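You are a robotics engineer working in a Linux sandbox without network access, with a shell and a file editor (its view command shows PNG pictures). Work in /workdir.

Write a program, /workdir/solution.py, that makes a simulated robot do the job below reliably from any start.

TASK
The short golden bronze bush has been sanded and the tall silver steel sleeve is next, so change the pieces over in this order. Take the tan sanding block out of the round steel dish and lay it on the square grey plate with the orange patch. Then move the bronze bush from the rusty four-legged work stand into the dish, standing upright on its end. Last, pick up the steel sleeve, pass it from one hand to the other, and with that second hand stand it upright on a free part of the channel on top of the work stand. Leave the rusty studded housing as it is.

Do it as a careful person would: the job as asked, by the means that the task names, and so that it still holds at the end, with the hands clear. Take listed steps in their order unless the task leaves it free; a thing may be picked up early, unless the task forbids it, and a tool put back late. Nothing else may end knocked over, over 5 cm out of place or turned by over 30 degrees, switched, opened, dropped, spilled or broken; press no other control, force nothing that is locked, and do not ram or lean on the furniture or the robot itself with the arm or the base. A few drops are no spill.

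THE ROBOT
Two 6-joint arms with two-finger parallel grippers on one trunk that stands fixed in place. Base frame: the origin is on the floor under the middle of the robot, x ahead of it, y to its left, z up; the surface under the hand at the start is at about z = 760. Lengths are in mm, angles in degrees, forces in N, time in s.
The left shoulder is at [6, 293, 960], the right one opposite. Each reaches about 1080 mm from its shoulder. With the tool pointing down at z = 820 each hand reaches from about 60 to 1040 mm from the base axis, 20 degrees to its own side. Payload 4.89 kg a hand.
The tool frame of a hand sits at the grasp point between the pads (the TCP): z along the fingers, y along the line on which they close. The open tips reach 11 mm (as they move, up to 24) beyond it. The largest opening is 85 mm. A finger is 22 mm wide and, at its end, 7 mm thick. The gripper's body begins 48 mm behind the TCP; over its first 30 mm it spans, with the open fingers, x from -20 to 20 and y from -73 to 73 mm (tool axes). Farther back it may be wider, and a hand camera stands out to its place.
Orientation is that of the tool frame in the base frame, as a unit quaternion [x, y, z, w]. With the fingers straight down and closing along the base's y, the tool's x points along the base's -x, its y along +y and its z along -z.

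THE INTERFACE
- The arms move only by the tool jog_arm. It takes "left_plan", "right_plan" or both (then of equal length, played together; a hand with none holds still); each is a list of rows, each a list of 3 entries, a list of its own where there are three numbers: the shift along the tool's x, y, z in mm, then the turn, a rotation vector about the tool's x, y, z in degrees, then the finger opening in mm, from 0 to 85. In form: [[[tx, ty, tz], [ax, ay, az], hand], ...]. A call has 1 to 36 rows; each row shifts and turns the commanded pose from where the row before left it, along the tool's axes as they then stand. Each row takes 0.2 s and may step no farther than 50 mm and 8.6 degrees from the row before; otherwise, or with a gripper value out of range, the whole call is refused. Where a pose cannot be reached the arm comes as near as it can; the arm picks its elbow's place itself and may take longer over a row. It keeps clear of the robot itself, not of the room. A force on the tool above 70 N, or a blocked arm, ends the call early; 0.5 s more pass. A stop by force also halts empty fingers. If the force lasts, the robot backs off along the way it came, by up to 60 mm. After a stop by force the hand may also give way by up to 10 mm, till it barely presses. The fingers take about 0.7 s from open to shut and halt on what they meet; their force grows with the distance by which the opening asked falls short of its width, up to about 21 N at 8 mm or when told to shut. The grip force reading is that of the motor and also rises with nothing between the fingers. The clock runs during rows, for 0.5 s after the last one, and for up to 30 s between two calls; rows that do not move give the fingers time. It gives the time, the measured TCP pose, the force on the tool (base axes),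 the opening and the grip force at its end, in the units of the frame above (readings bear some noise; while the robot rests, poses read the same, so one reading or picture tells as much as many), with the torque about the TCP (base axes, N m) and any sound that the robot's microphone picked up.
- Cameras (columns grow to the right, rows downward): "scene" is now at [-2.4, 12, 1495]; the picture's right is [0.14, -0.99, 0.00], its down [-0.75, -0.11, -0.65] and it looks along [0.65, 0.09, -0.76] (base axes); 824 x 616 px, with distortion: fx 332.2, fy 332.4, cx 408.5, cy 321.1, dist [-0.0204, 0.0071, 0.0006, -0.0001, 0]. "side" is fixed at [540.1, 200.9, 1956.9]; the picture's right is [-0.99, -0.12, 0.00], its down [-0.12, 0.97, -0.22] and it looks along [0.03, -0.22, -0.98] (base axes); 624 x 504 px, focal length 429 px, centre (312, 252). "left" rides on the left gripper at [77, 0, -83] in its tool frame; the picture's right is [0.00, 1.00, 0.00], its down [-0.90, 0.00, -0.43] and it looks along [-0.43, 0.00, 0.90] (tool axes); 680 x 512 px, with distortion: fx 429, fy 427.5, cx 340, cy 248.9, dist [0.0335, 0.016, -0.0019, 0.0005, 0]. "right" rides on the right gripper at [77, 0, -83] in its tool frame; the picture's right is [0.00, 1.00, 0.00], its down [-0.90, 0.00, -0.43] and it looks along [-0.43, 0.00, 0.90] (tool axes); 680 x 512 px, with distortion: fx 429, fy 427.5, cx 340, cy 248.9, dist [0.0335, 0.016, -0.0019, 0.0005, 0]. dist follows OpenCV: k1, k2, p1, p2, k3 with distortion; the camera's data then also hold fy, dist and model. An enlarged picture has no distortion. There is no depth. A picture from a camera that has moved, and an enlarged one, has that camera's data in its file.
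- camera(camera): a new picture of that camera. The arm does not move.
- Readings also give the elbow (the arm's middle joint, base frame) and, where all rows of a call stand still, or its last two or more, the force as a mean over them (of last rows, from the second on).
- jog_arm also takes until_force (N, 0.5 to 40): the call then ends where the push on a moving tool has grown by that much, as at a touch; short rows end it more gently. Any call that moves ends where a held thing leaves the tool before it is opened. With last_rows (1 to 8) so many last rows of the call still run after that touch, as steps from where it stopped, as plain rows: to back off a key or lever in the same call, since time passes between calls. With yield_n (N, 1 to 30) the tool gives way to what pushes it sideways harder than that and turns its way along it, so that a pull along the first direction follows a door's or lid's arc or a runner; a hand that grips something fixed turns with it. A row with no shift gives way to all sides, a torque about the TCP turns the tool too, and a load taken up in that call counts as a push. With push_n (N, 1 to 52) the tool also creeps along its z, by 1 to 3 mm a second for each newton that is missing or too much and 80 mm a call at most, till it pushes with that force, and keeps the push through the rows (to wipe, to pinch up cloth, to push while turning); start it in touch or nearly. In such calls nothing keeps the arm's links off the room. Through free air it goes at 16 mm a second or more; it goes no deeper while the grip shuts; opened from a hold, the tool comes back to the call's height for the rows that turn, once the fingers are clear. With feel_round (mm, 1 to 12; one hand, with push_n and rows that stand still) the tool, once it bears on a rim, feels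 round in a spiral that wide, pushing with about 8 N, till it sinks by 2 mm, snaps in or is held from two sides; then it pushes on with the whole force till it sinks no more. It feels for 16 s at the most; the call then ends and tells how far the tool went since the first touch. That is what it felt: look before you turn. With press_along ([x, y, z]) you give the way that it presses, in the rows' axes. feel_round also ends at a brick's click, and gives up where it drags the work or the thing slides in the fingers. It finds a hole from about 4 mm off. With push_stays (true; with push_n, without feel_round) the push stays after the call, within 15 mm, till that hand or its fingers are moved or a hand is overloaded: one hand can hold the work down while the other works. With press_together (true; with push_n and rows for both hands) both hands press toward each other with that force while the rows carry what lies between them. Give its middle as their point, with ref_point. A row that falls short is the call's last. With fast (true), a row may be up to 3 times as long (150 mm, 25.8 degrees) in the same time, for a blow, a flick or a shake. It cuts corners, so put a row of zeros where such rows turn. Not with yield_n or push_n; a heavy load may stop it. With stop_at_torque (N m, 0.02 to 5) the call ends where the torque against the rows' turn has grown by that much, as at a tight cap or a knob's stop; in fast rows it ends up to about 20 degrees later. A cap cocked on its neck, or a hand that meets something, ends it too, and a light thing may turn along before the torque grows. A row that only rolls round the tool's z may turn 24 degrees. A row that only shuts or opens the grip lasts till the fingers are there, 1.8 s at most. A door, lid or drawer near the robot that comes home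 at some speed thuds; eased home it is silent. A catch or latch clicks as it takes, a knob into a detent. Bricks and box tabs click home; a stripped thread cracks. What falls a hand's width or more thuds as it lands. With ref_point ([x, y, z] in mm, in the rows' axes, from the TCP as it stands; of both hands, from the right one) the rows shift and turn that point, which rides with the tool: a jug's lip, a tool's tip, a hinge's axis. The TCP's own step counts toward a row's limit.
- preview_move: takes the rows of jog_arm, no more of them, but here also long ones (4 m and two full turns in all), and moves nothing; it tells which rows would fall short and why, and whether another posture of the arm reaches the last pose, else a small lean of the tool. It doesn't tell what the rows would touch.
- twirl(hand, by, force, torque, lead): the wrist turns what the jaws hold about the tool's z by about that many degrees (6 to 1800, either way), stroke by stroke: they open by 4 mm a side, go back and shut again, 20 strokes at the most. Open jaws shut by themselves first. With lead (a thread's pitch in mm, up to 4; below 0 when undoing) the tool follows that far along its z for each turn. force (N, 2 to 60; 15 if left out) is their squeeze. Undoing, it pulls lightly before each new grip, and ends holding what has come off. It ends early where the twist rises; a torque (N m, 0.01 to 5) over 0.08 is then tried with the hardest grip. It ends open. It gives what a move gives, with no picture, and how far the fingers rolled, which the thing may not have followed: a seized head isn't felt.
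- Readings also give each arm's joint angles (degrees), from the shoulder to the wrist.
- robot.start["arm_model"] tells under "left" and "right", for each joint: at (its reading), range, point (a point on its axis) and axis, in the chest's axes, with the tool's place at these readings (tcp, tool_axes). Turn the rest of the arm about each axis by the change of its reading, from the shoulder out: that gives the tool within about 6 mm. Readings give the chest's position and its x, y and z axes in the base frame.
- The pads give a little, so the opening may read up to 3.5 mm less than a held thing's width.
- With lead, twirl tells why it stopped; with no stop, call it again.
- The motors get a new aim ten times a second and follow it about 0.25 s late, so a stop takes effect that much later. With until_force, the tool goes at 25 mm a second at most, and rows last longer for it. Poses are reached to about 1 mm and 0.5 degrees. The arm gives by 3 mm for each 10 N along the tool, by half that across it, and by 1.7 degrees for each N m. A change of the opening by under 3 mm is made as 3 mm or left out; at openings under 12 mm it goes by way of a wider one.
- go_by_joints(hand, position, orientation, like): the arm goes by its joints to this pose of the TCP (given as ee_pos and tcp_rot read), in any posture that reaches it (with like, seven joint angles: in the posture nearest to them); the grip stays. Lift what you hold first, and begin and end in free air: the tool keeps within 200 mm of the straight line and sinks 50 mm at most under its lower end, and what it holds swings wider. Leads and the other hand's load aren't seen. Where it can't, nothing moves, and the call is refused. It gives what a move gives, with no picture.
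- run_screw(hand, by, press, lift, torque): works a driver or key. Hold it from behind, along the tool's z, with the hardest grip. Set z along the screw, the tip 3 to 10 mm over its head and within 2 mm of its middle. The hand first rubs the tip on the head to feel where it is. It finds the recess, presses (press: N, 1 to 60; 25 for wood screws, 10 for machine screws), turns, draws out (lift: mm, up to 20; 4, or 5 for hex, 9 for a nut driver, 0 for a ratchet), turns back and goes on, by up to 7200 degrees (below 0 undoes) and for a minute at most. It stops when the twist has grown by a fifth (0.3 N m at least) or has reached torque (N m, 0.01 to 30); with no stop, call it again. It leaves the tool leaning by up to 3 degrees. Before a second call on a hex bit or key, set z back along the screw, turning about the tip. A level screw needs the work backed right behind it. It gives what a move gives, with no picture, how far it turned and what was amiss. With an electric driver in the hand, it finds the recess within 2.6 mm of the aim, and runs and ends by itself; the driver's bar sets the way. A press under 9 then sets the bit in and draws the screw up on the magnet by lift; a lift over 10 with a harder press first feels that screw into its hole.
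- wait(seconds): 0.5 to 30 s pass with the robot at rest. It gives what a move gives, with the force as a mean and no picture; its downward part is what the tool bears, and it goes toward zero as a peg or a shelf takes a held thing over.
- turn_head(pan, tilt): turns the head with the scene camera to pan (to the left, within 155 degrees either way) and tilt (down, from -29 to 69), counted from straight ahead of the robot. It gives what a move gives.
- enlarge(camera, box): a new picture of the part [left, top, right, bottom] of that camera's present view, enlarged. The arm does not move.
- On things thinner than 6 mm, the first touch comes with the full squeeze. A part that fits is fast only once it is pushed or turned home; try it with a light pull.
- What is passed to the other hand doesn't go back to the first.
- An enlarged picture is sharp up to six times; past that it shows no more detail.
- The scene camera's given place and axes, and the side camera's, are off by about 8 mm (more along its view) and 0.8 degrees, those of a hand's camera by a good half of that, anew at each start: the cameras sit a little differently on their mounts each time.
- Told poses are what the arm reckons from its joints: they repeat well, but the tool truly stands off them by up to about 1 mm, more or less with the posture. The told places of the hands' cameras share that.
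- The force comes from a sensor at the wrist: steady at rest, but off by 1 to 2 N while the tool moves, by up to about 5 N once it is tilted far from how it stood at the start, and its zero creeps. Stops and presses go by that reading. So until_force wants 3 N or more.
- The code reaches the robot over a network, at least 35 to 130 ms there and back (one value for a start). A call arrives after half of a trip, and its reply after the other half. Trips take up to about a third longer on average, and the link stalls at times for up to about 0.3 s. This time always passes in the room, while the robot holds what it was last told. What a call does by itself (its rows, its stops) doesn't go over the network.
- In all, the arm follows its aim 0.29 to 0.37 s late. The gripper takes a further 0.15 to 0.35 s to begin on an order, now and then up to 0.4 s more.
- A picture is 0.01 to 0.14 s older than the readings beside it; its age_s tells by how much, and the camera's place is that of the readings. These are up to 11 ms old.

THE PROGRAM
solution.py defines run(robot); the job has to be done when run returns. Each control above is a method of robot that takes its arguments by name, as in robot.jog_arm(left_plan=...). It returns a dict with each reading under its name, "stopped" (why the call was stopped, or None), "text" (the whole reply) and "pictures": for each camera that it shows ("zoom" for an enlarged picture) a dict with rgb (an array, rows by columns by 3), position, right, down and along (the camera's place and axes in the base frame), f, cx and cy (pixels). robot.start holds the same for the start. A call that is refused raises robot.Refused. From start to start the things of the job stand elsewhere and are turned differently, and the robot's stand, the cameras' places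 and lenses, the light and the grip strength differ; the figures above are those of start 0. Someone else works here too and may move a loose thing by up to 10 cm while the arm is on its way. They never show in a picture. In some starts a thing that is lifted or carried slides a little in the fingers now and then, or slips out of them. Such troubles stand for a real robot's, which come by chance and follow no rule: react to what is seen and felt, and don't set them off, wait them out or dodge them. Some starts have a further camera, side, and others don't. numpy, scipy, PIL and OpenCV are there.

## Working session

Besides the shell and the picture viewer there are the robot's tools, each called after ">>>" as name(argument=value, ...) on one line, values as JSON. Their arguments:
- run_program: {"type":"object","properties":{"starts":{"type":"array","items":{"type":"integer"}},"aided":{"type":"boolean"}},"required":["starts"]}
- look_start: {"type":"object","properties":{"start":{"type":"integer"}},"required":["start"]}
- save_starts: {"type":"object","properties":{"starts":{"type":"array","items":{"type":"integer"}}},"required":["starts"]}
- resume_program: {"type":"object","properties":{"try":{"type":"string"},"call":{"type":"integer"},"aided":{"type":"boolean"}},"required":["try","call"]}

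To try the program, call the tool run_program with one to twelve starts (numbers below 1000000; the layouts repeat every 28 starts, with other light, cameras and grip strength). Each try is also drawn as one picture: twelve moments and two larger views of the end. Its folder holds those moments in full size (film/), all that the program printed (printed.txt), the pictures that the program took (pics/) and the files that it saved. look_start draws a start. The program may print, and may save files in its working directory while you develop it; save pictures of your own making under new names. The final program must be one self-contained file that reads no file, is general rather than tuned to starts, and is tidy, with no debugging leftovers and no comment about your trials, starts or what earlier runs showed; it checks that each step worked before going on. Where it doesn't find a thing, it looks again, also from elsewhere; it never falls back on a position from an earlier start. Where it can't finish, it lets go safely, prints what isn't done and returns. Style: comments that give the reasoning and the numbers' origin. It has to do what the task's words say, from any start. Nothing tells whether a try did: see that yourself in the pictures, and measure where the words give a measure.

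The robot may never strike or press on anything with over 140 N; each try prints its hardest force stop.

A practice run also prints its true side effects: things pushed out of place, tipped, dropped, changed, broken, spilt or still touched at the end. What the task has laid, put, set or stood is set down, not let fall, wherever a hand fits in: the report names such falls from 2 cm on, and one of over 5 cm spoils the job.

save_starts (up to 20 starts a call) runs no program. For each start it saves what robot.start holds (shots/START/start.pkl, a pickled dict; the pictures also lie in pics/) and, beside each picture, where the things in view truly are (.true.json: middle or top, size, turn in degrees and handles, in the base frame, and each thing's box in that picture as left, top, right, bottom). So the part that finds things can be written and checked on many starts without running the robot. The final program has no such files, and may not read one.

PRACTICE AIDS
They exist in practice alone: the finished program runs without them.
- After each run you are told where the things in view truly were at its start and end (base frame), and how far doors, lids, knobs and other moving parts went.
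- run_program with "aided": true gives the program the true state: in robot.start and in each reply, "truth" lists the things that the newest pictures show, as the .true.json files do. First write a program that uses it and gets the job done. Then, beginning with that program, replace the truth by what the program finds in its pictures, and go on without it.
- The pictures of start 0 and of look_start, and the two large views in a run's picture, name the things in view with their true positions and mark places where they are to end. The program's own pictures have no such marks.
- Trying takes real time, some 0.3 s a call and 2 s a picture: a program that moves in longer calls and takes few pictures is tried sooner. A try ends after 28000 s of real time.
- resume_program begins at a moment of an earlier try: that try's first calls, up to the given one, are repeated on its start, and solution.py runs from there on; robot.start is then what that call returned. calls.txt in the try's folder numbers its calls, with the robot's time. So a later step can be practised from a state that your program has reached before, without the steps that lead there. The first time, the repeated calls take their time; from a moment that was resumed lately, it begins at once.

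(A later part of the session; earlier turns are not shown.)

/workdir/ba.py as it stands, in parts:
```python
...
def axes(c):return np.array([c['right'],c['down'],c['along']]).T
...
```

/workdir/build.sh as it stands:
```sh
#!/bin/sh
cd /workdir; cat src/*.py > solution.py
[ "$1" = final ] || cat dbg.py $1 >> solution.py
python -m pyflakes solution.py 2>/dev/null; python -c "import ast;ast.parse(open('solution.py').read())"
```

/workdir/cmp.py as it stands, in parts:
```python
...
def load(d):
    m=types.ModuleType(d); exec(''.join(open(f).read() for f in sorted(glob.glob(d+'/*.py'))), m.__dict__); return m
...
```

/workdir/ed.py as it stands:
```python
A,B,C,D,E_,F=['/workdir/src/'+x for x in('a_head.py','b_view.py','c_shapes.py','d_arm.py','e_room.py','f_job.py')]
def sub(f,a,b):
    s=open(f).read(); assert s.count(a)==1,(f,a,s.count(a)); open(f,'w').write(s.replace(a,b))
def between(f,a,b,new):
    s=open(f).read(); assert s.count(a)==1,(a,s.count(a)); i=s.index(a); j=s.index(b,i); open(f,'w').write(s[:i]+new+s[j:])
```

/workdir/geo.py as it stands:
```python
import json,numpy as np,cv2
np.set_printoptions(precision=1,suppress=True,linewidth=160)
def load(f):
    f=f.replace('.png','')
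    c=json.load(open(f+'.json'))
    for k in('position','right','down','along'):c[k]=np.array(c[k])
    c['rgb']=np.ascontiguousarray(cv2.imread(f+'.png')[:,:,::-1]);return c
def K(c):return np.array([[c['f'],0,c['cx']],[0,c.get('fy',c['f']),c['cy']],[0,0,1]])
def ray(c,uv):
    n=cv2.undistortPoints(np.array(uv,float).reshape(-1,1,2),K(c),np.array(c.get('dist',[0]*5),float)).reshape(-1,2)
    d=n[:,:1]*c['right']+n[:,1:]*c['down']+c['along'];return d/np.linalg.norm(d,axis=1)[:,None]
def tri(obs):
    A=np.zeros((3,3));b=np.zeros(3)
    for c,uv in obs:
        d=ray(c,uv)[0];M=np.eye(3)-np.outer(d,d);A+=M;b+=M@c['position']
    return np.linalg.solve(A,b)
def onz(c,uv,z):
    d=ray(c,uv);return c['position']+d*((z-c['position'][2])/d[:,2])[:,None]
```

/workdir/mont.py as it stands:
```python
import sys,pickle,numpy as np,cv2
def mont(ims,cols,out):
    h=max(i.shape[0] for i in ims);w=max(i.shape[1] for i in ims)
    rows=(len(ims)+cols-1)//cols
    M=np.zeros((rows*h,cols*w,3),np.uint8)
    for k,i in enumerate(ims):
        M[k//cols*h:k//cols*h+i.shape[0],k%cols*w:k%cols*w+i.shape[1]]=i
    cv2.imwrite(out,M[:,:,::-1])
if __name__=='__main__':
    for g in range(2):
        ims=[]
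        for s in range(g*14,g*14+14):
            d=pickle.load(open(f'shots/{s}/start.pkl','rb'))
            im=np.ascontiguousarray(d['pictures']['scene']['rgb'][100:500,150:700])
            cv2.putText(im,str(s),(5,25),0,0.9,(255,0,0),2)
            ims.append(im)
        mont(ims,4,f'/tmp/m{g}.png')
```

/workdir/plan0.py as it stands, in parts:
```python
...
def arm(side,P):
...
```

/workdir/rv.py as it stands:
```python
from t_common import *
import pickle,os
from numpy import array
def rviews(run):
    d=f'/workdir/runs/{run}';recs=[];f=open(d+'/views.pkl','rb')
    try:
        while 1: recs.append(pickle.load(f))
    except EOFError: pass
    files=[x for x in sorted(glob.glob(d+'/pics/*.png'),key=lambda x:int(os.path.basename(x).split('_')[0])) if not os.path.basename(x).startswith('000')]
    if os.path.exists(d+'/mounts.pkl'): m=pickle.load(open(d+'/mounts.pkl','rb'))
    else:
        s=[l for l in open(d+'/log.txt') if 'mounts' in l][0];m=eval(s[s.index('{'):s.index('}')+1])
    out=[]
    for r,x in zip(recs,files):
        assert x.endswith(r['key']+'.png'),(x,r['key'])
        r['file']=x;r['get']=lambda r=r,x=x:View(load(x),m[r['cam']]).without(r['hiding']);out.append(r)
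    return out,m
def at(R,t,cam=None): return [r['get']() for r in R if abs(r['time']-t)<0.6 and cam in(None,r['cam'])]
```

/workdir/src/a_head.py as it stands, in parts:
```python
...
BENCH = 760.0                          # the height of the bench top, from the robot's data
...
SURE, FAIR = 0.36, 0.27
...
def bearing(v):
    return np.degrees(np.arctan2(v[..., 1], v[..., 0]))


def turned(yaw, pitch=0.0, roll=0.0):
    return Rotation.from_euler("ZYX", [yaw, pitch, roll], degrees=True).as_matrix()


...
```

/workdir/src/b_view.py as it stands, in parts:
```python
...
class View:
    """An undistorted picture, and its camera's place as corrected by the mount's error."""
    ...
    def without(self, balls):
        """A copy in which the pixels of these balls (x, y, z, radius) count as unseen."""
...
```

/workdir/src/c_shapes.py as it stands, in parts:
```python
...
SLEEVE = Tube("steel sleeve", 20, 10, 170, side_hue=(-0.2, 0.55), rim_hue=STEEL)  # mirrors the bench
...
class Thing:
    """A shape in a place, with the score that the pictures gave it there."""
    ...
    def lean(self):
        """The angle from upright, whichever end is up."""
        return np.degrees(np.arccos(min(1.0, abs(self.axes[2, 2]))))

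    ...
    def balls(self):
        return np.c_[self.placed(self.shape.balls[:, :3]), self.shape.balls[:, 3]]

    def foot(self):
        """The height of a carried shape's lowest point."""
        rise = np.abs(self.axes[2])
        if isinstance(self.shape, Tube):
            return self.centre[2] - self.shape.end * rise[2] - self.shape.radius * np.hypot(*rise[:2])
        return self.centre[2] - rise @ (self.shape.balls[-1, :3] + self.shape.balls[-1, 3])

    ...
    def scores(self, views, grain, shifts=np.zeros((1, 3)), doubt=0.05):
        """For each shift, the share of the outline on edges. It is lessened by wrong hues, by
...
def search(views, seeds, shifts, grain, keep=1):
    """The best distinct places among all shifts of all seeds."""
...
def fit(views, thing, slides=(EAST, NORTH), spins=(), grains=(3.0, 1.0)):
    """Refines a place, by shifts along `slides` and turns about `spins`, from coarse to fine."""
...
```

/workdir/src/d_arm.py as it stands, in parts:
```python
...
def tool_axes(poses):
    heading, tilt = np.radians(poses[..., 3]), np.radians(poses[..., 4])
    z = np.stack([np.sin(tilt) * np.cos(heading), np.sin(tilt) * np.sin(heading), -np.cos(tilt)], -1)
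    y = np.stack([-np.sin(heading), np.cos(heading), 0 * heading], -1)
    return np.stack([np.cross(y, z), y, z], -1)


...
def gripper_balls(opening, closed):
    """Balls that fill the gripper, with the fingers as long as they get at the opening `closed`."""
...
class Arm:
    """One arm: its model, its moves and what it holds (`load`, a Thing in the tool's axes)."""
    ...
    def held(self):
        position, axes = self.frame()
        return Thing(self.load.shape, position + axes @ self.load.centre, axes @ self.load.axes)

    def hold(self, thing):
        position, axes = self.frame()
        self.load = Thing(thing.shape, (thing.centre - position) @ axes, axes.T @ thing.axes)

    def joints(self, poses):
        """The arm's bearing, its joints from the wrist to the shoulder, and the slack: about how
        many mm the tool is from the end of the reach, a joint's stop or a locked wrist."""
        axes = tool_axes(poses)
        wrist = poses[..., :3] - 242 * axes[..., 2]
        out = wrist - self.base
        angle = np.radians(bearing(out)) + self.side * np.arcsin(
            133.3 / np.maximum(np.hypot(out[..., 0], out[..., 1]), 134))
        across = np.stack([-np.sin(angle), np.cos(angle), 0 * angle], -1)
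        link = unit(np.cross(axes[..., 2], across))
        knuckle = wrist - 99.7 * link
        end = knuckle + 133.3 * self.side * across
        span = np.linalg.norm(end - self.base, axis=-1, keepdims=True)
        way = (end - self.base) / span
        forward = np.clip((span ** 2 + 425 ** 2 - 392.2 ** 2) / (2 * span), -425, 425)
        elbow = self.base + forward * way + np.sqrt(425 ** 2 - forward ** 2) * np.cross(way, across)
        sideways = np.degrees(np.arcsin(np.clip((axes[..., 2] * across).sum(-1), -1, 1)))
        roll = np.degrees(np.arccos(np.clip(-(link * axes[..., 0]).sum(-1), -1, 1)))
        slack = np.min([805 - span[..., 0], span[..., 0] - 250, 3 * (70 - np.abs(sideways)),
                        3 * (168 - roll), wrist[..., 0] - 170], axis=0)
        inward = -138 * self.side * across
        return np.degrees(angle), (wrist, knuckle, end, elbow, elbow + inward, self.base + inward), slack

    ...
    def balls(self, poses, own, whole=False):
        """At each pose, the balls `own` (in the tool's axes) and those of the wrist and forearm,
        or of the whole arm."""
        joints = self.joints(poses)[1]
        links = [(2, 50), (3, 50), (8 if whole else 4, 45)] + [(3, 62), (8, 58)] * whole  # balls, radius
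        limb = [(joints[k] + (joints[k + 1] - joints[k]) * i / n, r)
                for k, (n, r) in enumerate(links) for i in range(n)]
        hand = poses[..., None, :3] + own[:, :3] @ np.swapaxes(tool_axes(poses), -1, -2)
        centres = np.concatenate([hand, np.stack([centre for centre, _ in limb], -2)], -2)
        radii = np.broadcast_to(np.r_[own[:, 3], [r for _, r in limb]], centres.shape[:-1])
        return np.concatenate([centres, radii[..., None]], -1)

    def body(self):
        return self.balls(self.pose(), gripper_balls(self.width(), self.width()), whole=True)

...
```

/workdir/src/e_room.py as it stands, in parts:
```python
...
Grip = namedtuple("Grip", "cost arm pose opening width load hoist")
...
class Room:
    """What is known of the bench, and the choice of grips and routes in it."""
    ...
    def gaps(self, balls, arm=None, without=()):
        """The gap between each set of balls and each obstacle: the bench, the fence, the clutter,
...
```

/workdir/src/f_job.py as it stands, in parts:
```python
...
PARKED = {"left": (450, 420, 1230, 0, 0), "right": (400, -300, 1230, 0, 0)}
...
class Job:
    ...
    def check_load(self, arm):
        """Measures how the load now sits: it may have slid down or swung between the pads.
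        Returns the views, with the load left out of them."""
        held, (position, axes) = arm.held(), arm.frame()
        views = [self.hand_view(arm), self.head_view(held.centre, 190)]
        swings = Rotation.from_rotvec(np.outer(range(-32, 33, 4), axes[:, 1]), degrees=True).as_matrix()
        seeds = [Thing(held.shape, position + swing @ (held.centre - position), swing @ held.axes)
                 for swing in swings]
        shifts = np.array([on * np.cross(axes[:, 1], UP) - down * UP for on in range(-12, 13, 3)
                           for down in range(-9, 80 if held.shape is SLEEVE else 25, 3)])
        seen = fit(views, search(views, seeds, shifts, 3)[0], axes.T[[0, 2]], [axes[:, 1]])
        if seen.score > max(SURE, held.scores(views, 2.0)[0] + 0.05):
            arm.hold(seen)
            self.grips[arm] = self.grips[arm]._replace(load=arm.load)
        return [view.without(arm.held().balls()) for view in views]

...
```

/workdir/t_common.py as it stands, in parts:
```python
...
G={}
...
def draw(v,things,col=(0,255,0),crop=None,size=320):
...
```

```bash
cd /workdir && cat > e8.py <<'EOF'
from t_common import *
import pickle
out=pickle.load(open('runs/026_start26/probe.pkl','rb'))
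arms={n:Arm(None,{},n) for n in('left','right')}
def feats(arm,poses):
    a,J,slack=arm.joints(poses); A=tool_axes(poses); a=np.radians(a)
    across=np.stack([-np.sin(a),np.cos(a),0*a],-1)
    return np.stack([arm.side*np.degrees(np.arcsin((A[...,2]*across).sum(-1))),np.linalg.norm(J[2]-arm.base,axis=-1),np.linalg.norm((J[0]-arm.base)[...,:2],axis=-1)],-1)
good=[]
for n,poses,t in out:
    f=feats(arms[n],poses)
    if 'short' in t:
        k=int(re.search(r'row (\d+):',t).group(1))-1; good+=list(f[:k])
        if 'body' in t: print(n,f[k-1],f[k])
    else: good+=list(f)
good=np.array(good); print(np.percentile(good,[0,0.05,0.2,1,99,99.8,100],axis=0))
print(good[np.argsort(good[:,1])[:10]])
P=[]
for f in glob.glob('runs/0[12][0-9]_*/log.txt'):
    if f<'runs/017': continue
    for l in open(f):
        m=re.search(r'jog (left|right) \d+ \[([^\]]*)\]',l)
        if m:
            p=np.array(m.group(2).split(),float); P.append((feats(arms[m.group(1)],p),f,l[:90]))
F=np.array([p[0] for p in P]); print(len(F),np.percentile(F,[0,0.2,1,5,95,99,99.8,100],axis=0))
for k in np.argsort(-F[:,0])[:40:2]: print(*P[k])
for k in np.argsort(F[:,1])[:10]: print(*P[k])
EOF
python e8.py
```

```text
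left [ 61.2 586.9 612.4] [ 64.8 565.6 608.3]
left [ 54.3 538.5 581.3] [ 57.8 553.2 604.3]
left [ 55.1 558.3 664.2] [ 58.7 584.3 693.4]
left [ 55.1 340.2 399.5] [ 59.  348.1 416.2]
left [ 54.4 385.9 484.5] [ 57.8 400.2 504.3]
left [ 63.7 754.3 853.8] [ 67.2 751.8 858. ]
left [ 56.7 449.8 548. ] [ 61.1 469.3 568.4]
left [ 53.7 473.1 572.6] [ 57.8 495.2 600.1]
left [ 57.6 518.1 605.4] [ 61.6 538.7 626.4]
left [ 56.5 440.  539.7] [ 60.4 455.3 560.2]
left [ 58.1 479.4 581.8] [ 62.1 502.4 603.8]
left [ 66.5 579.5 646.7] [ 70.2 560.9 641.8]
left [ 56.3 583.2 662.2] [ 59.7 607.4 691.4]
left [ 61.  770.7 879.9] [ 63.6 776.1 885.1]
left [ 60.9 744.2 800.3] [ 63.8 736.3 803. ]
left [ 54.2 457.6 551. ] [ 57.9 475.9 575.1]
left [ 55.9 523.7 613.5] [ 58.1 510.3 608.7]
left [ 57.8 499.  587.7] [ 62.1 519.5 610.1]
right [ 55.2 580.3 685.7] [ 56.4 574.6 680.2]
right [ 61.4 591.7 685.4] [ 64.9 577.2 680.7]
right [ 54.3 478.4 581.2] [ 58.3 499.5 603.1]
right [ 57.8 658.3 738.9] [ 60.9 687.3 764.2]
right [ 56.  477.7 542.7] [ 59.6 488.8 562. ]
right [ 62.2 478.1 554.4] [ 64.8 453.1 542.9]
right [ 58.2 416.2 467.8] [ 61.6 426.6 485.7]
right [ 60.1 468.9 522.6] [ 62.4 443.6 511.5]
right [ 55.9 421.9 522.9] [ 59.6 439.2 540.9]
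right [ 56.3 587.4 699. ] [ 59.1 612.8 723.8]
right [-41.1 300.8 206.1] [-45.8 289.4 202.9]
right [ 54.1 614.  701.8] [ 57.9 636.9 728.9]
right [ 56.4 383.5 499.5] [ 59.3 399.1 514.8]
right [ 55.4 704.3 756.1] [ 56.5 695.  754.4]
[[-72.  245.1 206.1]
 [-69.7 257.4 253.7]
 [-66.2 266.5 274.3]
 [-57.7 306.8 317.2]
 [ 53.6 767.4 824.3]
 [ 61.4 795.6 868.7]
 [ 69.2 810.8 914.9]]
[[-37.9 245.1 233.8]
 [ 15.3 252.6 287.1]
 [ 26.7 253.2 332.3]
 [ 11.8 253.8 330.1]
 [ 14.  253.9 334.9]
 [-66.1 255.2 321.9]
 [-49.6 255.9 357.1]
 [ 25.5 256.4 347.8]
 [ 33.1 256.5 347.6]
 [ 31.  256.8 361.1]]
3968 [[-60.6 291.6 308. ]
 [-58.7 318.1 355.6]
 [-56.3 339.  358.5]
 [-45.7 371.9 360.8]
 [ 22.1 765.7 804.7]
 [ 34.7 792.7 853. ]
 [ 63.7 794.1 873.2]
 [ 65.  803.5 899.2]]
[ 65.  368.2 480.3] runs/024_start26/log.txt [ 497.8] jog left 17 [529.6 266.2 934.8  55.3  65.8] w62.1 F[59.3 -4.6  1. ]  

[ 64.5 366.7 479. ] runs/024_start26/log.txt [ 496.5] jog left 9 [530.2 266.3 930.4  54.9  65.4] w63.2 F[ 12.2  -1.9 -14.4] stopped in 
[ 63.8 374.5 475.6] runs/024_start26/log.txt [ 473.5] jog left 4 [525.8 264.8 984.5  54.6  64.7] w39.2 F[  0.9   0.6 -14.1]  

[ 63.7 374.  475.2] runs/024_start26/log.txt [ 490.9] jog left 4 [525.8 264.8 984.4  54.5  64.7] w39.2 F[  0.9   0.3 -13.8]  

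[ 63.7 374.  475.2] runs/024_start26/log.txt [ 478.6] jog left 4 [525.8 264.8 984.4  54.5  64.7] w39.2 F[  0.8   0.2 -13.9]  

[ 63.7 363.1 475.1] runs/024_start26/log.txt [ 493.9] jog left 11 [525.9 265.1 931.9  54.5  64.7] w39.2 F[  1.2   0.1 -13.2]  

[ 63.7 374.1 475.6] runs/024_start26/log.txt [ 467.3] jog left 4 [526.2 265.2 983.   54.6  64.6] w39.2 F[  1.1   0.2 -14.1]  

[ 60.3 361.1 465. ] runs/024_start26/log.txt [ 453.6] jog left 13 [535.5 266.8 960.6  50.4  63. ] w39.2 F[  0.8  -0.4 -13.4] stopped in
[ 45.9 613.4 722.8] runs/024_start26/log.txt [ 326.9] jog right 6 [503.6 119.6 838.5 -40.4  46.1] w85.0 F[ 0.8  0.4 -0.6]  

[ 45.8 610.2 717.8] runs/024_start26/log.txt [ 318.1] jog right 6 [518.7 108.4 861.1 -39.9  45.8] w49.3 F[ 0.6  0.9 -3.1]  

[ 45.5 640.9 739.8] runs/024_start26/log.txt [ 328.9] jog right 6 [456.7 158.3 897.7 -40.3  46.2] w85.0 F[ 0.3  1.  -0.6]  

[ 41.3 343.1 420.7] runs/024_start26/log.txt [ 434.1] jog left 2 [585.6 277.3 875.8  29.8  63. ] w39.2 F[  1.7  -0.5 -13.5]  

[ 36.9 596.3 689.7] runs/019_start3/log.txt [ 148.8] jog left 6 [571.2 -49.1 924.7  39.8  37.2] w62.7 F[-0.1  0.8 -1.3]  

[ 36.8 338.1 426.7] runs/024_start26/log.txt [ 444.8] jog left 6 [581.7 274.6 942.3  30.   55.3] w39.2 F[  1.4  -0.1 -13.6]  

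[ 36.4 580.7 687.4] runs/019_start3/log.txt [ 146.9] jog left 5 [611.  -15.7 857.2  39.8  37.2] w62.7 F[ 0.1  0.5 -1.3]  

[ 36.2 578.6 687.5] runs/019_start3/log.txt [ 145.2] jog left 2 [622.6  -6.  837.   39.8  37.2] w62.7 F[ 0.   0.6 -1.2]  

[ 35.8 580.7 688.3] runs/019_start3/log.txt [ 141.0] jog left 4 [622.7  -6.6 848.5  39.9  36.8] w49.3 F[-0.6  0.4 -3.6]  

[ 35.5 664.2 766.3] runs/020_start22/log.txt [ 346.2] jog right 2 [537.2 247.6 875.8 170.1 -39.9] w74.9 F[ 1.8 -0.7  1.1]  

[ 35.  602.3 706.6] runs/024_start26/log.txt [ 315.6] jog right 15 [524.4 100.8 861.5 -39.7  35. ] w49.3 F[ 0.5  0.6 -3.2]  

[ 34.9 637.7 738.8] runs/018_start3/log.txt [ 164.9] jog left 19 [627.   -5.9 867.8  59.9  35.2] w49.3 F[-0.1  0.7 -3.6]  

[  2.8 291.6 308. ] runs/023_start24/log.txt [ 413.5] jog right 8 [ 378.6 -436.7  956.9  -59.8    5. ] w85.0 F[-0.4  0.6  0.4]  

[-15.  294.6 339.9] runs/021_start18/log.txt [ 395.1] jog left 15 [580.3 182.  919.1 -20.1  74.7] w85.0 F[-1.2 -1.5 -0.5]  

[ -3.4 299.4 388.1] runs/020_start22/log.txt [ 532.2] jog left 9 [519.  325.3 893.7  -3.5  19.7] w85.0 F[-0.2  1.7 -0.5]  

[ -2.8 299.9 400. ] runs/020_start22/log.txt [ 534.6] jog left 7 [532.8 325.  865.   -2.   20.2] w85.0 F[-0.3  1.5  0. ]  

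[ -2.6 302.1 391.3] runs/020_start22/log.txt [ 540.7] jog left 6 [522.6 323.8 893.4  -1.7  20. ] w85.0 F[-0.8  1.8 -0.8]  

[ -2.7 303.8 411. ] runs/020_start22/log.txt [ 538.4] jog left 2 [543.1 324.3 838.9  -2.   20. ] w85.0 F[-0.7  1.3 -0.2]  

[ -2.7 303.8 411.1] runs/020_start22/log.txt [ 536.9] jog left 6 [543.2 324.3 838.9  -2.1  20. ] w85.0 F[-0.5  1.7 -0.6]  

[-14.6 317.2 359. ] runs/021_start18/log.txt [ 397.2] jog left 5 [600.6 179.1 912.6 -20.   75. ] w85.0 F[-1.9 -1.4 -0.5]  

[  4.2 318.2 417.4] runs/022_start21/log.txt [ 101.1] jog right 19 [ 449.5 -306.   833.2   70.    -4.5] w62.0 F[ 0.8  0.4 -1.3]  

[  4.4 321.1 419.9] runs/021_start21/log.txt [ 103.6] jog right 19 [ 451.7 -306.1  834.4   70.3   -4.7] w62.0 F[ 0.3 -0.3 -0.5]  
```

```bash
cd /workdir && python - <<'EOF'
from ed import *
sub(D,"""        many mm the tool is from the end of the reach, a joint's stop or a locked wrist.\"\"\"""",
"""        many mm the tool is from the end of the reach, a joint's stop or the arm's own links.\"\"\"""")
sub(D,"""        out = wrist - self.base
        angle = np.radians(bearing(out)) + self.side * np.arcsin(
            133.3 / np.maximum(np.hypot(out[..., 0], out[..., 1]), 134))
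""","""        out = wrist - self.base
        radius = np.hypot(out[..., 0], out[..., 1])
        angle = np.radians(bearing(out)) + self.side * np.arcsin(133.3 / np.maximum(radius, 134))
""")
sub(D,"""        sideways = np.degrees(np.arcsin(np.clip((axes[..., 2] * across).sum(-1), -1, 1)))
""","""        sideways = self.side * np.degrees(np.arcsin(np.clip((axes[..., 2] * across).sum(-1), -1, 1)))
""")
sub(D,"""        slack = np.min([805 - span[..., 0], span[..., 0] - 250, 3 * (70 - np.abs(sideways)),
                        3 * (168 - roll), wrist[..., 0] - 170], axis=0)
""","""        # The limits are those that preview_move tells of; a degree counts as 3 mm. Sideways, the hand
        # meets its own forearm on one side, and the wrist locks on the other.
        slack = np.min([805 - span[..., 0], span[..., 0] - 250, radius - 230, wrist[..., 0] - 170,
                        3 * (52 - sideways), 3 * (70 + sideways), 3 * (168 - roll)], axis=0)
""")
sub(D,"[(3, 62), (8, 58)] * whole","[(3, 80), (8, 58)] * whole")
between(F,"""        seen = fit(views, search(views, seeds, shifts, 3)[0], axes.T[[0, 2]], [axes[:, 1]])""","""            arm.hold(seen)""",
"""        shifts = shifts[held.foot() + shifts[:, 2] > min(BENCH, held.foot()) - 6]  # the bench stops it
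        near, far = (fit(views, start, axes.T[[0, 2]], [axes[:, 1]])
                     for start in (held, search(views, seeds, shifts, 3)[0]))
        seen = far if far.score > near.score + 0.08 else near  # a reflection can pass for a tube's end
        if seen.score > max(SURE, held.scores(views, 2.0)[0] + 0.05):
""")
EOF
cat > e9.py <<'EOF'
from rv import *
import types
def t_(t): return f"{t.centre} lean{t.lean():.0f} s{t.score:.2f}"
def check(run,t,name,pose,load,w=39):
    R,m=rviews(run); rd={}
    arms=[Arm(None,rd,n) for n in('left','right')]
    for n,p in {**PARKED,name:pose}.items():
        p=np.array(p,float); rd[n+'_ee_pos']=p[:3]; rd[n+'_tcp_rot']=Rotation.from_matrix(tool_axes(p)).as_quat(); rd[n+'_gripper_width']=w if n==name else 85
    arm=arms[name=='right']; arm.load=load
    V=[View(G['load'] if 0 else __import__('geo').load(r['file']),m[r['cam']]).without(np.vstack([a.body() for a in arms])) for r in R if abs(r['time']-t)<0.6][-2:]
    j=Job.__new__(Job); j.hand_view=lambda a:V[0]; j.head_view=lambda *a:V[1]; j.grips={arm:Grip(*[0]*7)}
    b=arm.held(); j.check_load(arm)
    print(run,t,'before',t_(b),b.scores(V,2.0),'after',t_(arm.held()),arm.held().scores(V,2.0),arm.load.centre)
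    return [cv2.resize(draw(v,[arm.held()]),(510,384)) for v in V]
if __name__=='__main__':
    A=tool_axes(np.array([0,0,0,30,63.]))
    L=Thing(SLEEVE,(-1.3,0,4.7),A.T@turned(30))
    ims=[]
    for t,p in ((435.9,(585.9,277.7,856.3,30,62.9)),(448.5,(581.7,274.6,942.3,30,55.3)),(453.8,(535.5,266.8,960.6,50.4,63)),(465.3,(526.1,264.9,965.2,54.7,64.7))):
        ims+=check('024_start26',t,'left',p,L)
    mont(ims,4,'o.png')
EOF
python e9.py; grep -h check_load runs/01[5-9]*/log.txt runs/02[0-3]*/log.txt -H | sed 's/  */ /g' | awk -F'in tool' '{split($2,a,"[][ ]+"); print $0}' | grep sleeve | awk '{print}' | wc -l
```

```text
024_start26 435.9 before [590.  280.1 855.3] lean0 s0.00 [0.2] after [590.  280.1 855.3] lean0 s0.00 [0.2] [-1.3  0.   4.7]
024_start26 448.5 before [585.7 276.9 940.7] lean8 s0.00 [0.5] after [589.2 278.9 936.7] lean7 s0.00 [0.7] [-0.3 -0.  10.3]
024_start26 453.8 before [538.5 270.5 959.6] lean0 s0.00 [0.2] after [543.9 277.  949.3] lean1 s0.00 [0.6] [ 4.1  0.  16.9]
024_start26 465.3 before [528.9 268.8 964.4] lean2 s0.00 [0.2] after [533.9 275.9 954.4] lean3 s0.00 [0.7] [ 4.  -0.  16.8]
209
```

View /workdir/o.png

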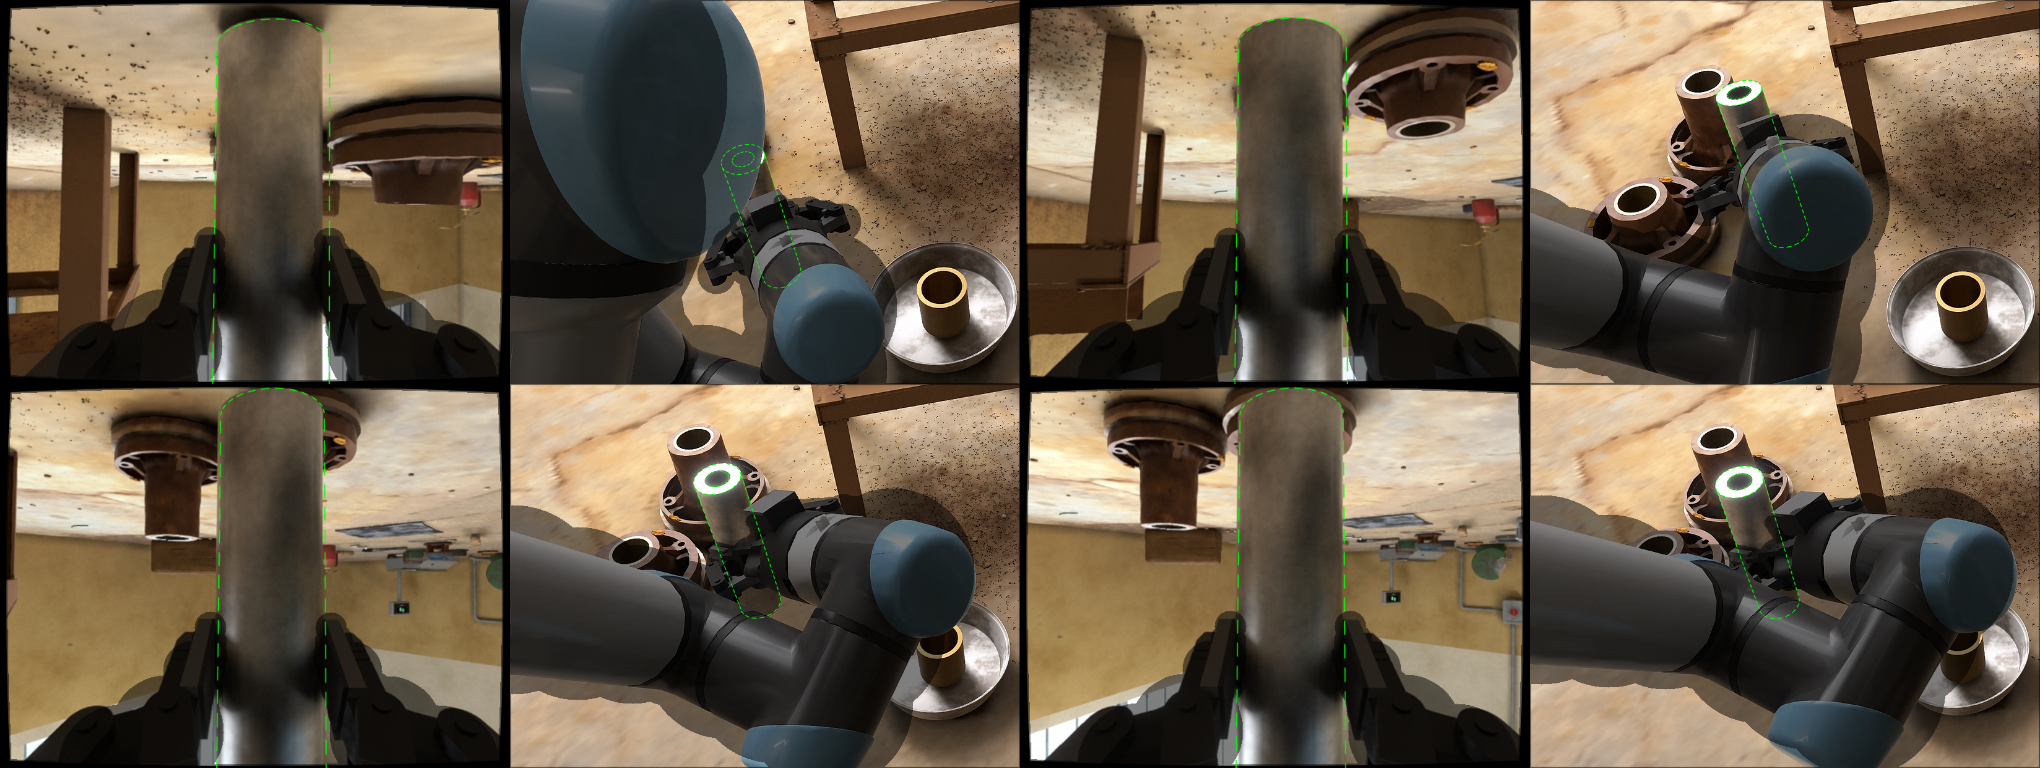

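```bash
cd /workdir && python - <<'EOF'
from ed import *
sub(D,"for k, (n, r) in enumerate(links) for i in range(n)]","for k, (n, r) in enumerate(links) for i in range(n + whole)]")
EOF
python e9.py
```

```text
024_start26 435.9 before [590.  280.1 855.3] lean0 s0.00 [0.3] after [599.1 285.3 848.8] lean0 s0.00 [0.5] [-0.3  0.  17. ]
024_start26 448.5 before [585.7 276.9 940.7] lean8 s0.00 [0.5] after [589.2 278.9 936.7] lean7 s0.00 [0.7] [-0.3 -0.  10.3]
024_start26 453.8 before [538.5 270.5 959.6] lean0 s0.00 [0.2] after [543.9 277.  949.3] lean1 s0.00 [0.6] [ 4.1  0.  16.9]
024_start26 465.3 before [528.9 268.8 964.4] lean2 s0.00 [0.2] after [533.9 275.9 954.5] lean3 s0.00 [0.7] [ 4.  -0.  16.7]
```

View /workdir/o.png

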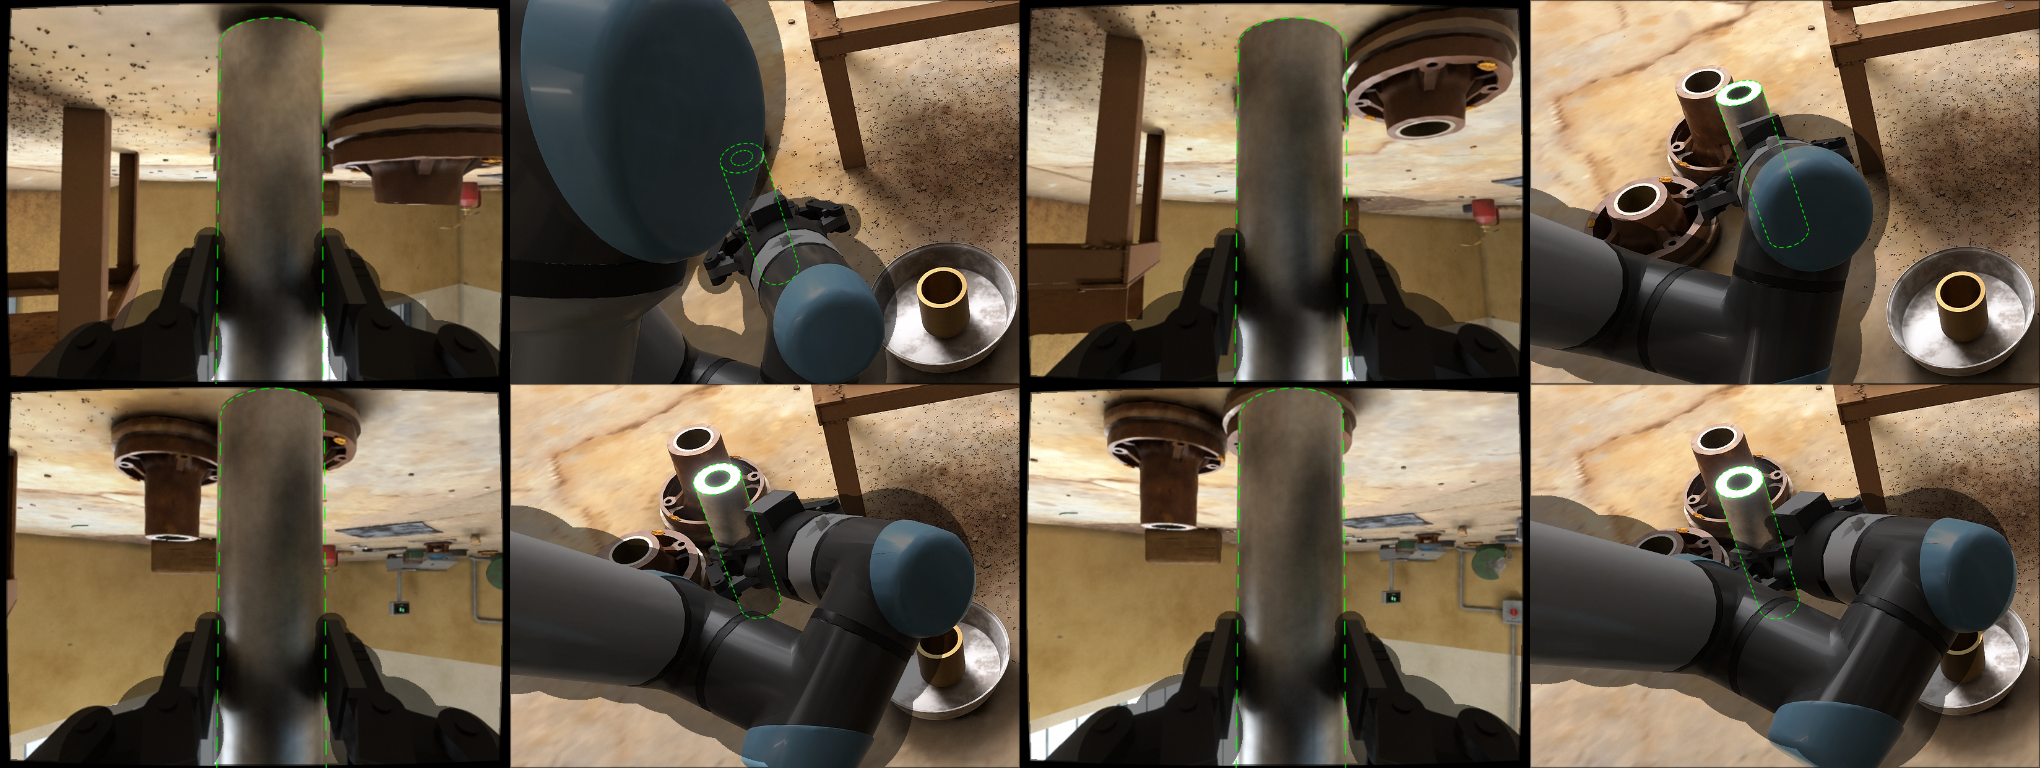

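```bash
cd /workdir && cat > e10.py <<'EOF'
from t_common import *
import pickle
out=pickle.load(open('runs/026_start26/probe.pkl','rb'))
rd={}
for n,p in PARKED.items():
    p=np.array(p,float); rd[n+'_ee_pos']=p[:3]; rd[n+'_tcp_rot']=Rotation.from_matrix(tool_axes(p)).as_quat(); rd[n+'_gripper_width']=85
arms={n:Arm(None,rd,n) for n in('left','right')}; room=Room(list(arms.values()))
for n,poses,t in out:
    if 'short' in t:
        k=int(re.search(r'row (\d+):',t).group(1))-1; a=arms[n]
        if 'other arm' in t: print(n,'other',room.gaps(a.balls(poses[k-1:k+1],gripper_balls(85,85)),a)[:,-1], room.gaps(a.balls(poses[k-1:k+1],gripper_balls(85,85),True),a)[:,-1])
        elif a.joints(poses[k])[2]>-8: print(n,'UNEXPLAINED',poses[k],a.joints(poses[k])[2])
EOF
python e10.py; ./build.sh inj_now.py; awk 'length>110' src/*.py
```

```text
left other [  8.3 -11.2] [  8.3 -11.2]
left other [  2.7 -28.2] [  2.7 -28.2]
left other [ -0.5 -26.2] [ -0.5 -26.2]
left other [18.9  2.9] [18.9  2.9]
left other [15.3  6.5] [15.3  6.5]
left other [20.7  3.2] [20.7  3.2]
left other [33.9 -6.7] [33.9 -6.7]
left other [ -5. -17.] [ -5. -17.]
right other [ -8.4 -15.3] [ -8.4 -15.3]
right other [16.8 -6.8] [16.8 -6.8]
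right other [ 4.9 -4.6] [ 4.9 -4.6]
right other [14.4  5.1] [14.4  5.1]
right other [10.9 -4. ] [10.9 -4. ]
```

>>> run_program(starts=[26,54,38,45])

```text
start 26: the program ran to its end; ended at 549 s after 279 calls; force stops 0; side effects: none; picture: runs/027_start26/film.png
truly, at the start (base frame, mm): sanding block middle [530.0, 100.0, 793.0], turned -90.0 degrees; motor base plate middle [437.0, -248.0, 767.0], turned -25.0 degrees; bronze bush middle [883.0, 207.0, 990.0], turned -90.0 degrees; nut dish top [530.0, 100.0, 774.0], turned -90.0 degrees; shaft sleeve middle [464.0, 409.0, 845.0], turned 45.0 degrees; work stand channel top [901.0, 140.0, 965.0], turned -75.0 degrees
truly, at the end (base frame, mm): sanding block middle [438.0, -247.0, 789.0], turned -120.0 degrees; motor base plate middle [437.0, -248.0, 767.0], turned -25.0 degrees; bronze bush middle [528.0, 99.0, 799.0], turned -87.0 degrees; nut dish top [530.0, 100.0, 774.0], turned -90.0 degrees; shaft sleeve middle [882.0, 208.0, 1051.0], turned 134.0 degrees; work stand channel top [901.0, 140.0, 965.0], turned -75.0 degrees; lattice gate middle [527.0, -586.0, 1183.0], turned to 0.0 degrees (shut 32.0, open -35.0); slatted gate leaf middle [414.0, -641.0, 1186.0], turned to 0.0 degrees (shut 0.0, open 170.0)
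truly, parts that move: lattice gate turns from 32 (shut) to -35 (open) degrees: 0 at the start, 0 to 0 on the way, 0 at the end; slatted gate leaf turns from 0 (shut) to 170 (open) degrees: 0 at the start, 0 to 0 on the way, 0 at the end
INJECT block [504.1   5.5 837.2]
Trying again: let go for practice.
Trying again: what was held has slipped out of the fingers.
Trying again: what was held has slipped out of the fingers.
INJECT sleeve [600.5 221.8 880.3]
Trying again: let go for practice.
Trying again: the steel sleeve slid in the fingers or touched something.
Trying again: the steel sleeve slid in the fingers or touched something.
Done: the block is on the plate, the bush in the dish and the sleeve on the channel.

start 54: the program ran to its end; ended at 918 s after 384 calls; force stops 0; side effects: shaft sleeve tipped; picture: runs/027_start54/film.png
truly, at the start (base frame, mm): sanding block middle [530.0, 100.0, 793.0], turned -90.0 degrees; motor base plate middle [437.0, -248.0, 767.0], turned -25.0 degrees; bronze bush middle [883.0, 207.0, 990.0], turned -90.0 degrees; nut dish top [530.0, 100.0, 774.0], turned -90.0 degrees; shaft sleeve middle [464.0, 409.0, 845.0], turned 45.0 degrees; work stand channel top [901.0, 140.0, 965.0], turned -75.0 degrees
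truly, at the end (base frame, mm): sanding block middle [438.0, -253.0, 789.0], turned -90.0 degrees; motor base plate middle [437.0, -248.0, 767.0], turned -25.0 degrees; bronze bush middle [530.0, 102.0, 799.0], turned -73.0 degrees; nut dish top [530.0, 101.0, 774.0], turned -89.0 degrees; shaft sleeve middle [885.0, 209.0, 1050.0], turned 61.0 degrees; work stand channel top [901.0, 140.0, 965.0], turned -75.0 degrees; lattice gate middle [526.0, -586.0, 1183.0], turned to 0.0 degrees (shut 32.0, open -35.0); slatted gate leaf middle [414.0, -641.0, 1186.0], turned to 0.0 degrees (shut 0.0, open 170.0)
truly, parts that move: lattice gate turns from 32 (shut) to -35 (open) degrees: 0 at the start, 0 to 0 on the way, 0 at the end; slatted gate leaf turns from 0 (shut) to 170 (open) degrees: 0 at the start, 0 to 0 on the way, 0 at the end
INJECT block [491.1 -46.3 835.1]
Trying again: let go for practice.
INJECT bush [ 781.6  176.4 1040.9]
Trying again: let go for practice.
Trying again: the bronze bush isn't where it was.
Trying again: what was held has slipped out of the fingers.
Trying again: the steel sleeve isn't where it was.
Trying again: the steel sleeve isn't where it was.
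Done: the block is on the plate, the bush in the dish and the sleeve on the channel.

start 38: the program ran to its end; ended at 1595 s after 867 calls; force stops 0; side effects: bush tipped; picture: runs/027_start38/film.png
truly, at the start (base frame, mm): sanding block middle [580.0, 0.0, 793.0], turned -90.0 degrees; motor base plate middle [511.0, -328.0, 767.0], turned -118.0 degrees; bronze bush middle [933.0, 107.0, 990.0], turned -90.0 degrees; nut dish top [580.0, 0.0, 774.0], turned -90.0 degrees; shaft sleeve middle [404.0, 348.0, 845.0], turned 88.0 degrees
truly, at the end (base frame, mm): sanding block middle [510.0, -335.0, 789.0], turned -90.0 degrees; motor base plate middle [511.0, -328.0, 767.0], turned -118.0 degrees; bronze bush middle [743.0, 29.0, 785.0], turned -40.0 degrees; nut dish top [580.0, -1.0, 774.0], turned -89.0 degrees; shaft sleeve middle [404.0, 348.0, 845.0], turned 88.0 degrees; lattice gate middle [576.0, -686.0, 1183.0], turned to 0.0 degrees (shut 32.0, open -35.0); slatted gate leaf middle [464.0, -741.0, 1186.0], turned to 0.0 degrees (shut 0.0, open 170.0)
truly, parts that move: lattice gate turns from 32 (shut) to -35 (open) degrees: 0 at the start, 0 to 0 on the way, 0 at the end; slatted gate leaf turns from 0 (shut) to 170 (open) degrees: 0 at the start, 0 to 0 on the way, 0 at the end
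INJECT block [ 543.8 -172.7  822.4]
Trying again: let go for practice.
Trying again: the sanding block isn't where it was.
INJECT bush [661.2  23.7 848.7]
Trying again: let go for practice.
Trying again: what was held has slipped out of the fingers.
Trying again: what was held has slipped out of the fingers.
Can't finish: too many tries went wrong.
Not done: stand the bronze bush in the dish.
Not done: pass the steel sleeve from hand to hand and stand it on the channel.

start 45: the program ran to its end; ended at 667 s after 320 calls; force stops 0; side effects: none; picture: runs/027_start45/film.png
truly, at the start (base frame, mm): sanding block middle [580.0, 0.0, 793.0], turned -90.0 degrees; motor base plate middle [464.0, -360.0, 767.0], turned 59.0 degrees; bronze bush middle [933.0, 107.0, 990.0], turned -90.0 degrees; nut dish top [580.0, 0.0, 774.0], turned -90.0 degrees; shaft sleeve middle [391.0, 130.0, 845.0], turned 109.0 degrees; work stand channel top [951.0, 40.0, 965.0], turned -75.0 degrees; lattice gate middle [576.0, -686.0, 1183.0], turned to 0.0 degrees (shut 32.0, open -35.0)
truly, at the end (base frame, mm): sanding block middle [464.0, -359.0, 789.0], turned -119.0 degrees; motor base plate middle [464.0, -360.0, 767.0], turned 59.0 degrees; bronze bush middle [580.0, 0.0, 799.0], turned 90.0 degrees; nut dish top [580.0, 0.0, 774.0], turned -90.0 degrees; shaft sleeve middle [933.0, 107.0, 1051.0], turned 135.0 degrees; work stand channel top [951.0, 40.0, 965.0], turned -75.0 degrees; lattice gate middle [576.0, -686.0, 1183.0], turned to 0.0 degrees (shut 32.0, open -35.0); slatted gate leaf middle [464.0, -741.0, 1186.0], turned to 0.0 degrees (shut 0.0, open 170.0)
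truly, parts that move: lattice gate turns from 32 (shut) to -35 (open) degrees: 0 at the start, 0 to 0 on the way, 0 at the end; slatted gate leaf turns from 0 (shut) to 170 (open) degrees: 0 at the start, 0 to 0 on the way, 0 at the end
INJECT block [ 538.9 -127.   837.1]
Trying again: let go for practice.
INJECT bush [ 873.5   88.9 1051.4]
Trying again: let go for practice.
INJECT sleeve [550.1 139.4 879.7]
Trying again: let go for practice.
Trying again: the steel sleeve slid in the fingers or touched something.
Trying again: the steel sleeve slid in the fingers or touched something.
Trying again: the steel sleeve slid in the fingers or touched something.
Done: the block is on the plate, the bush in the dish and the sleeve on the channel.
```

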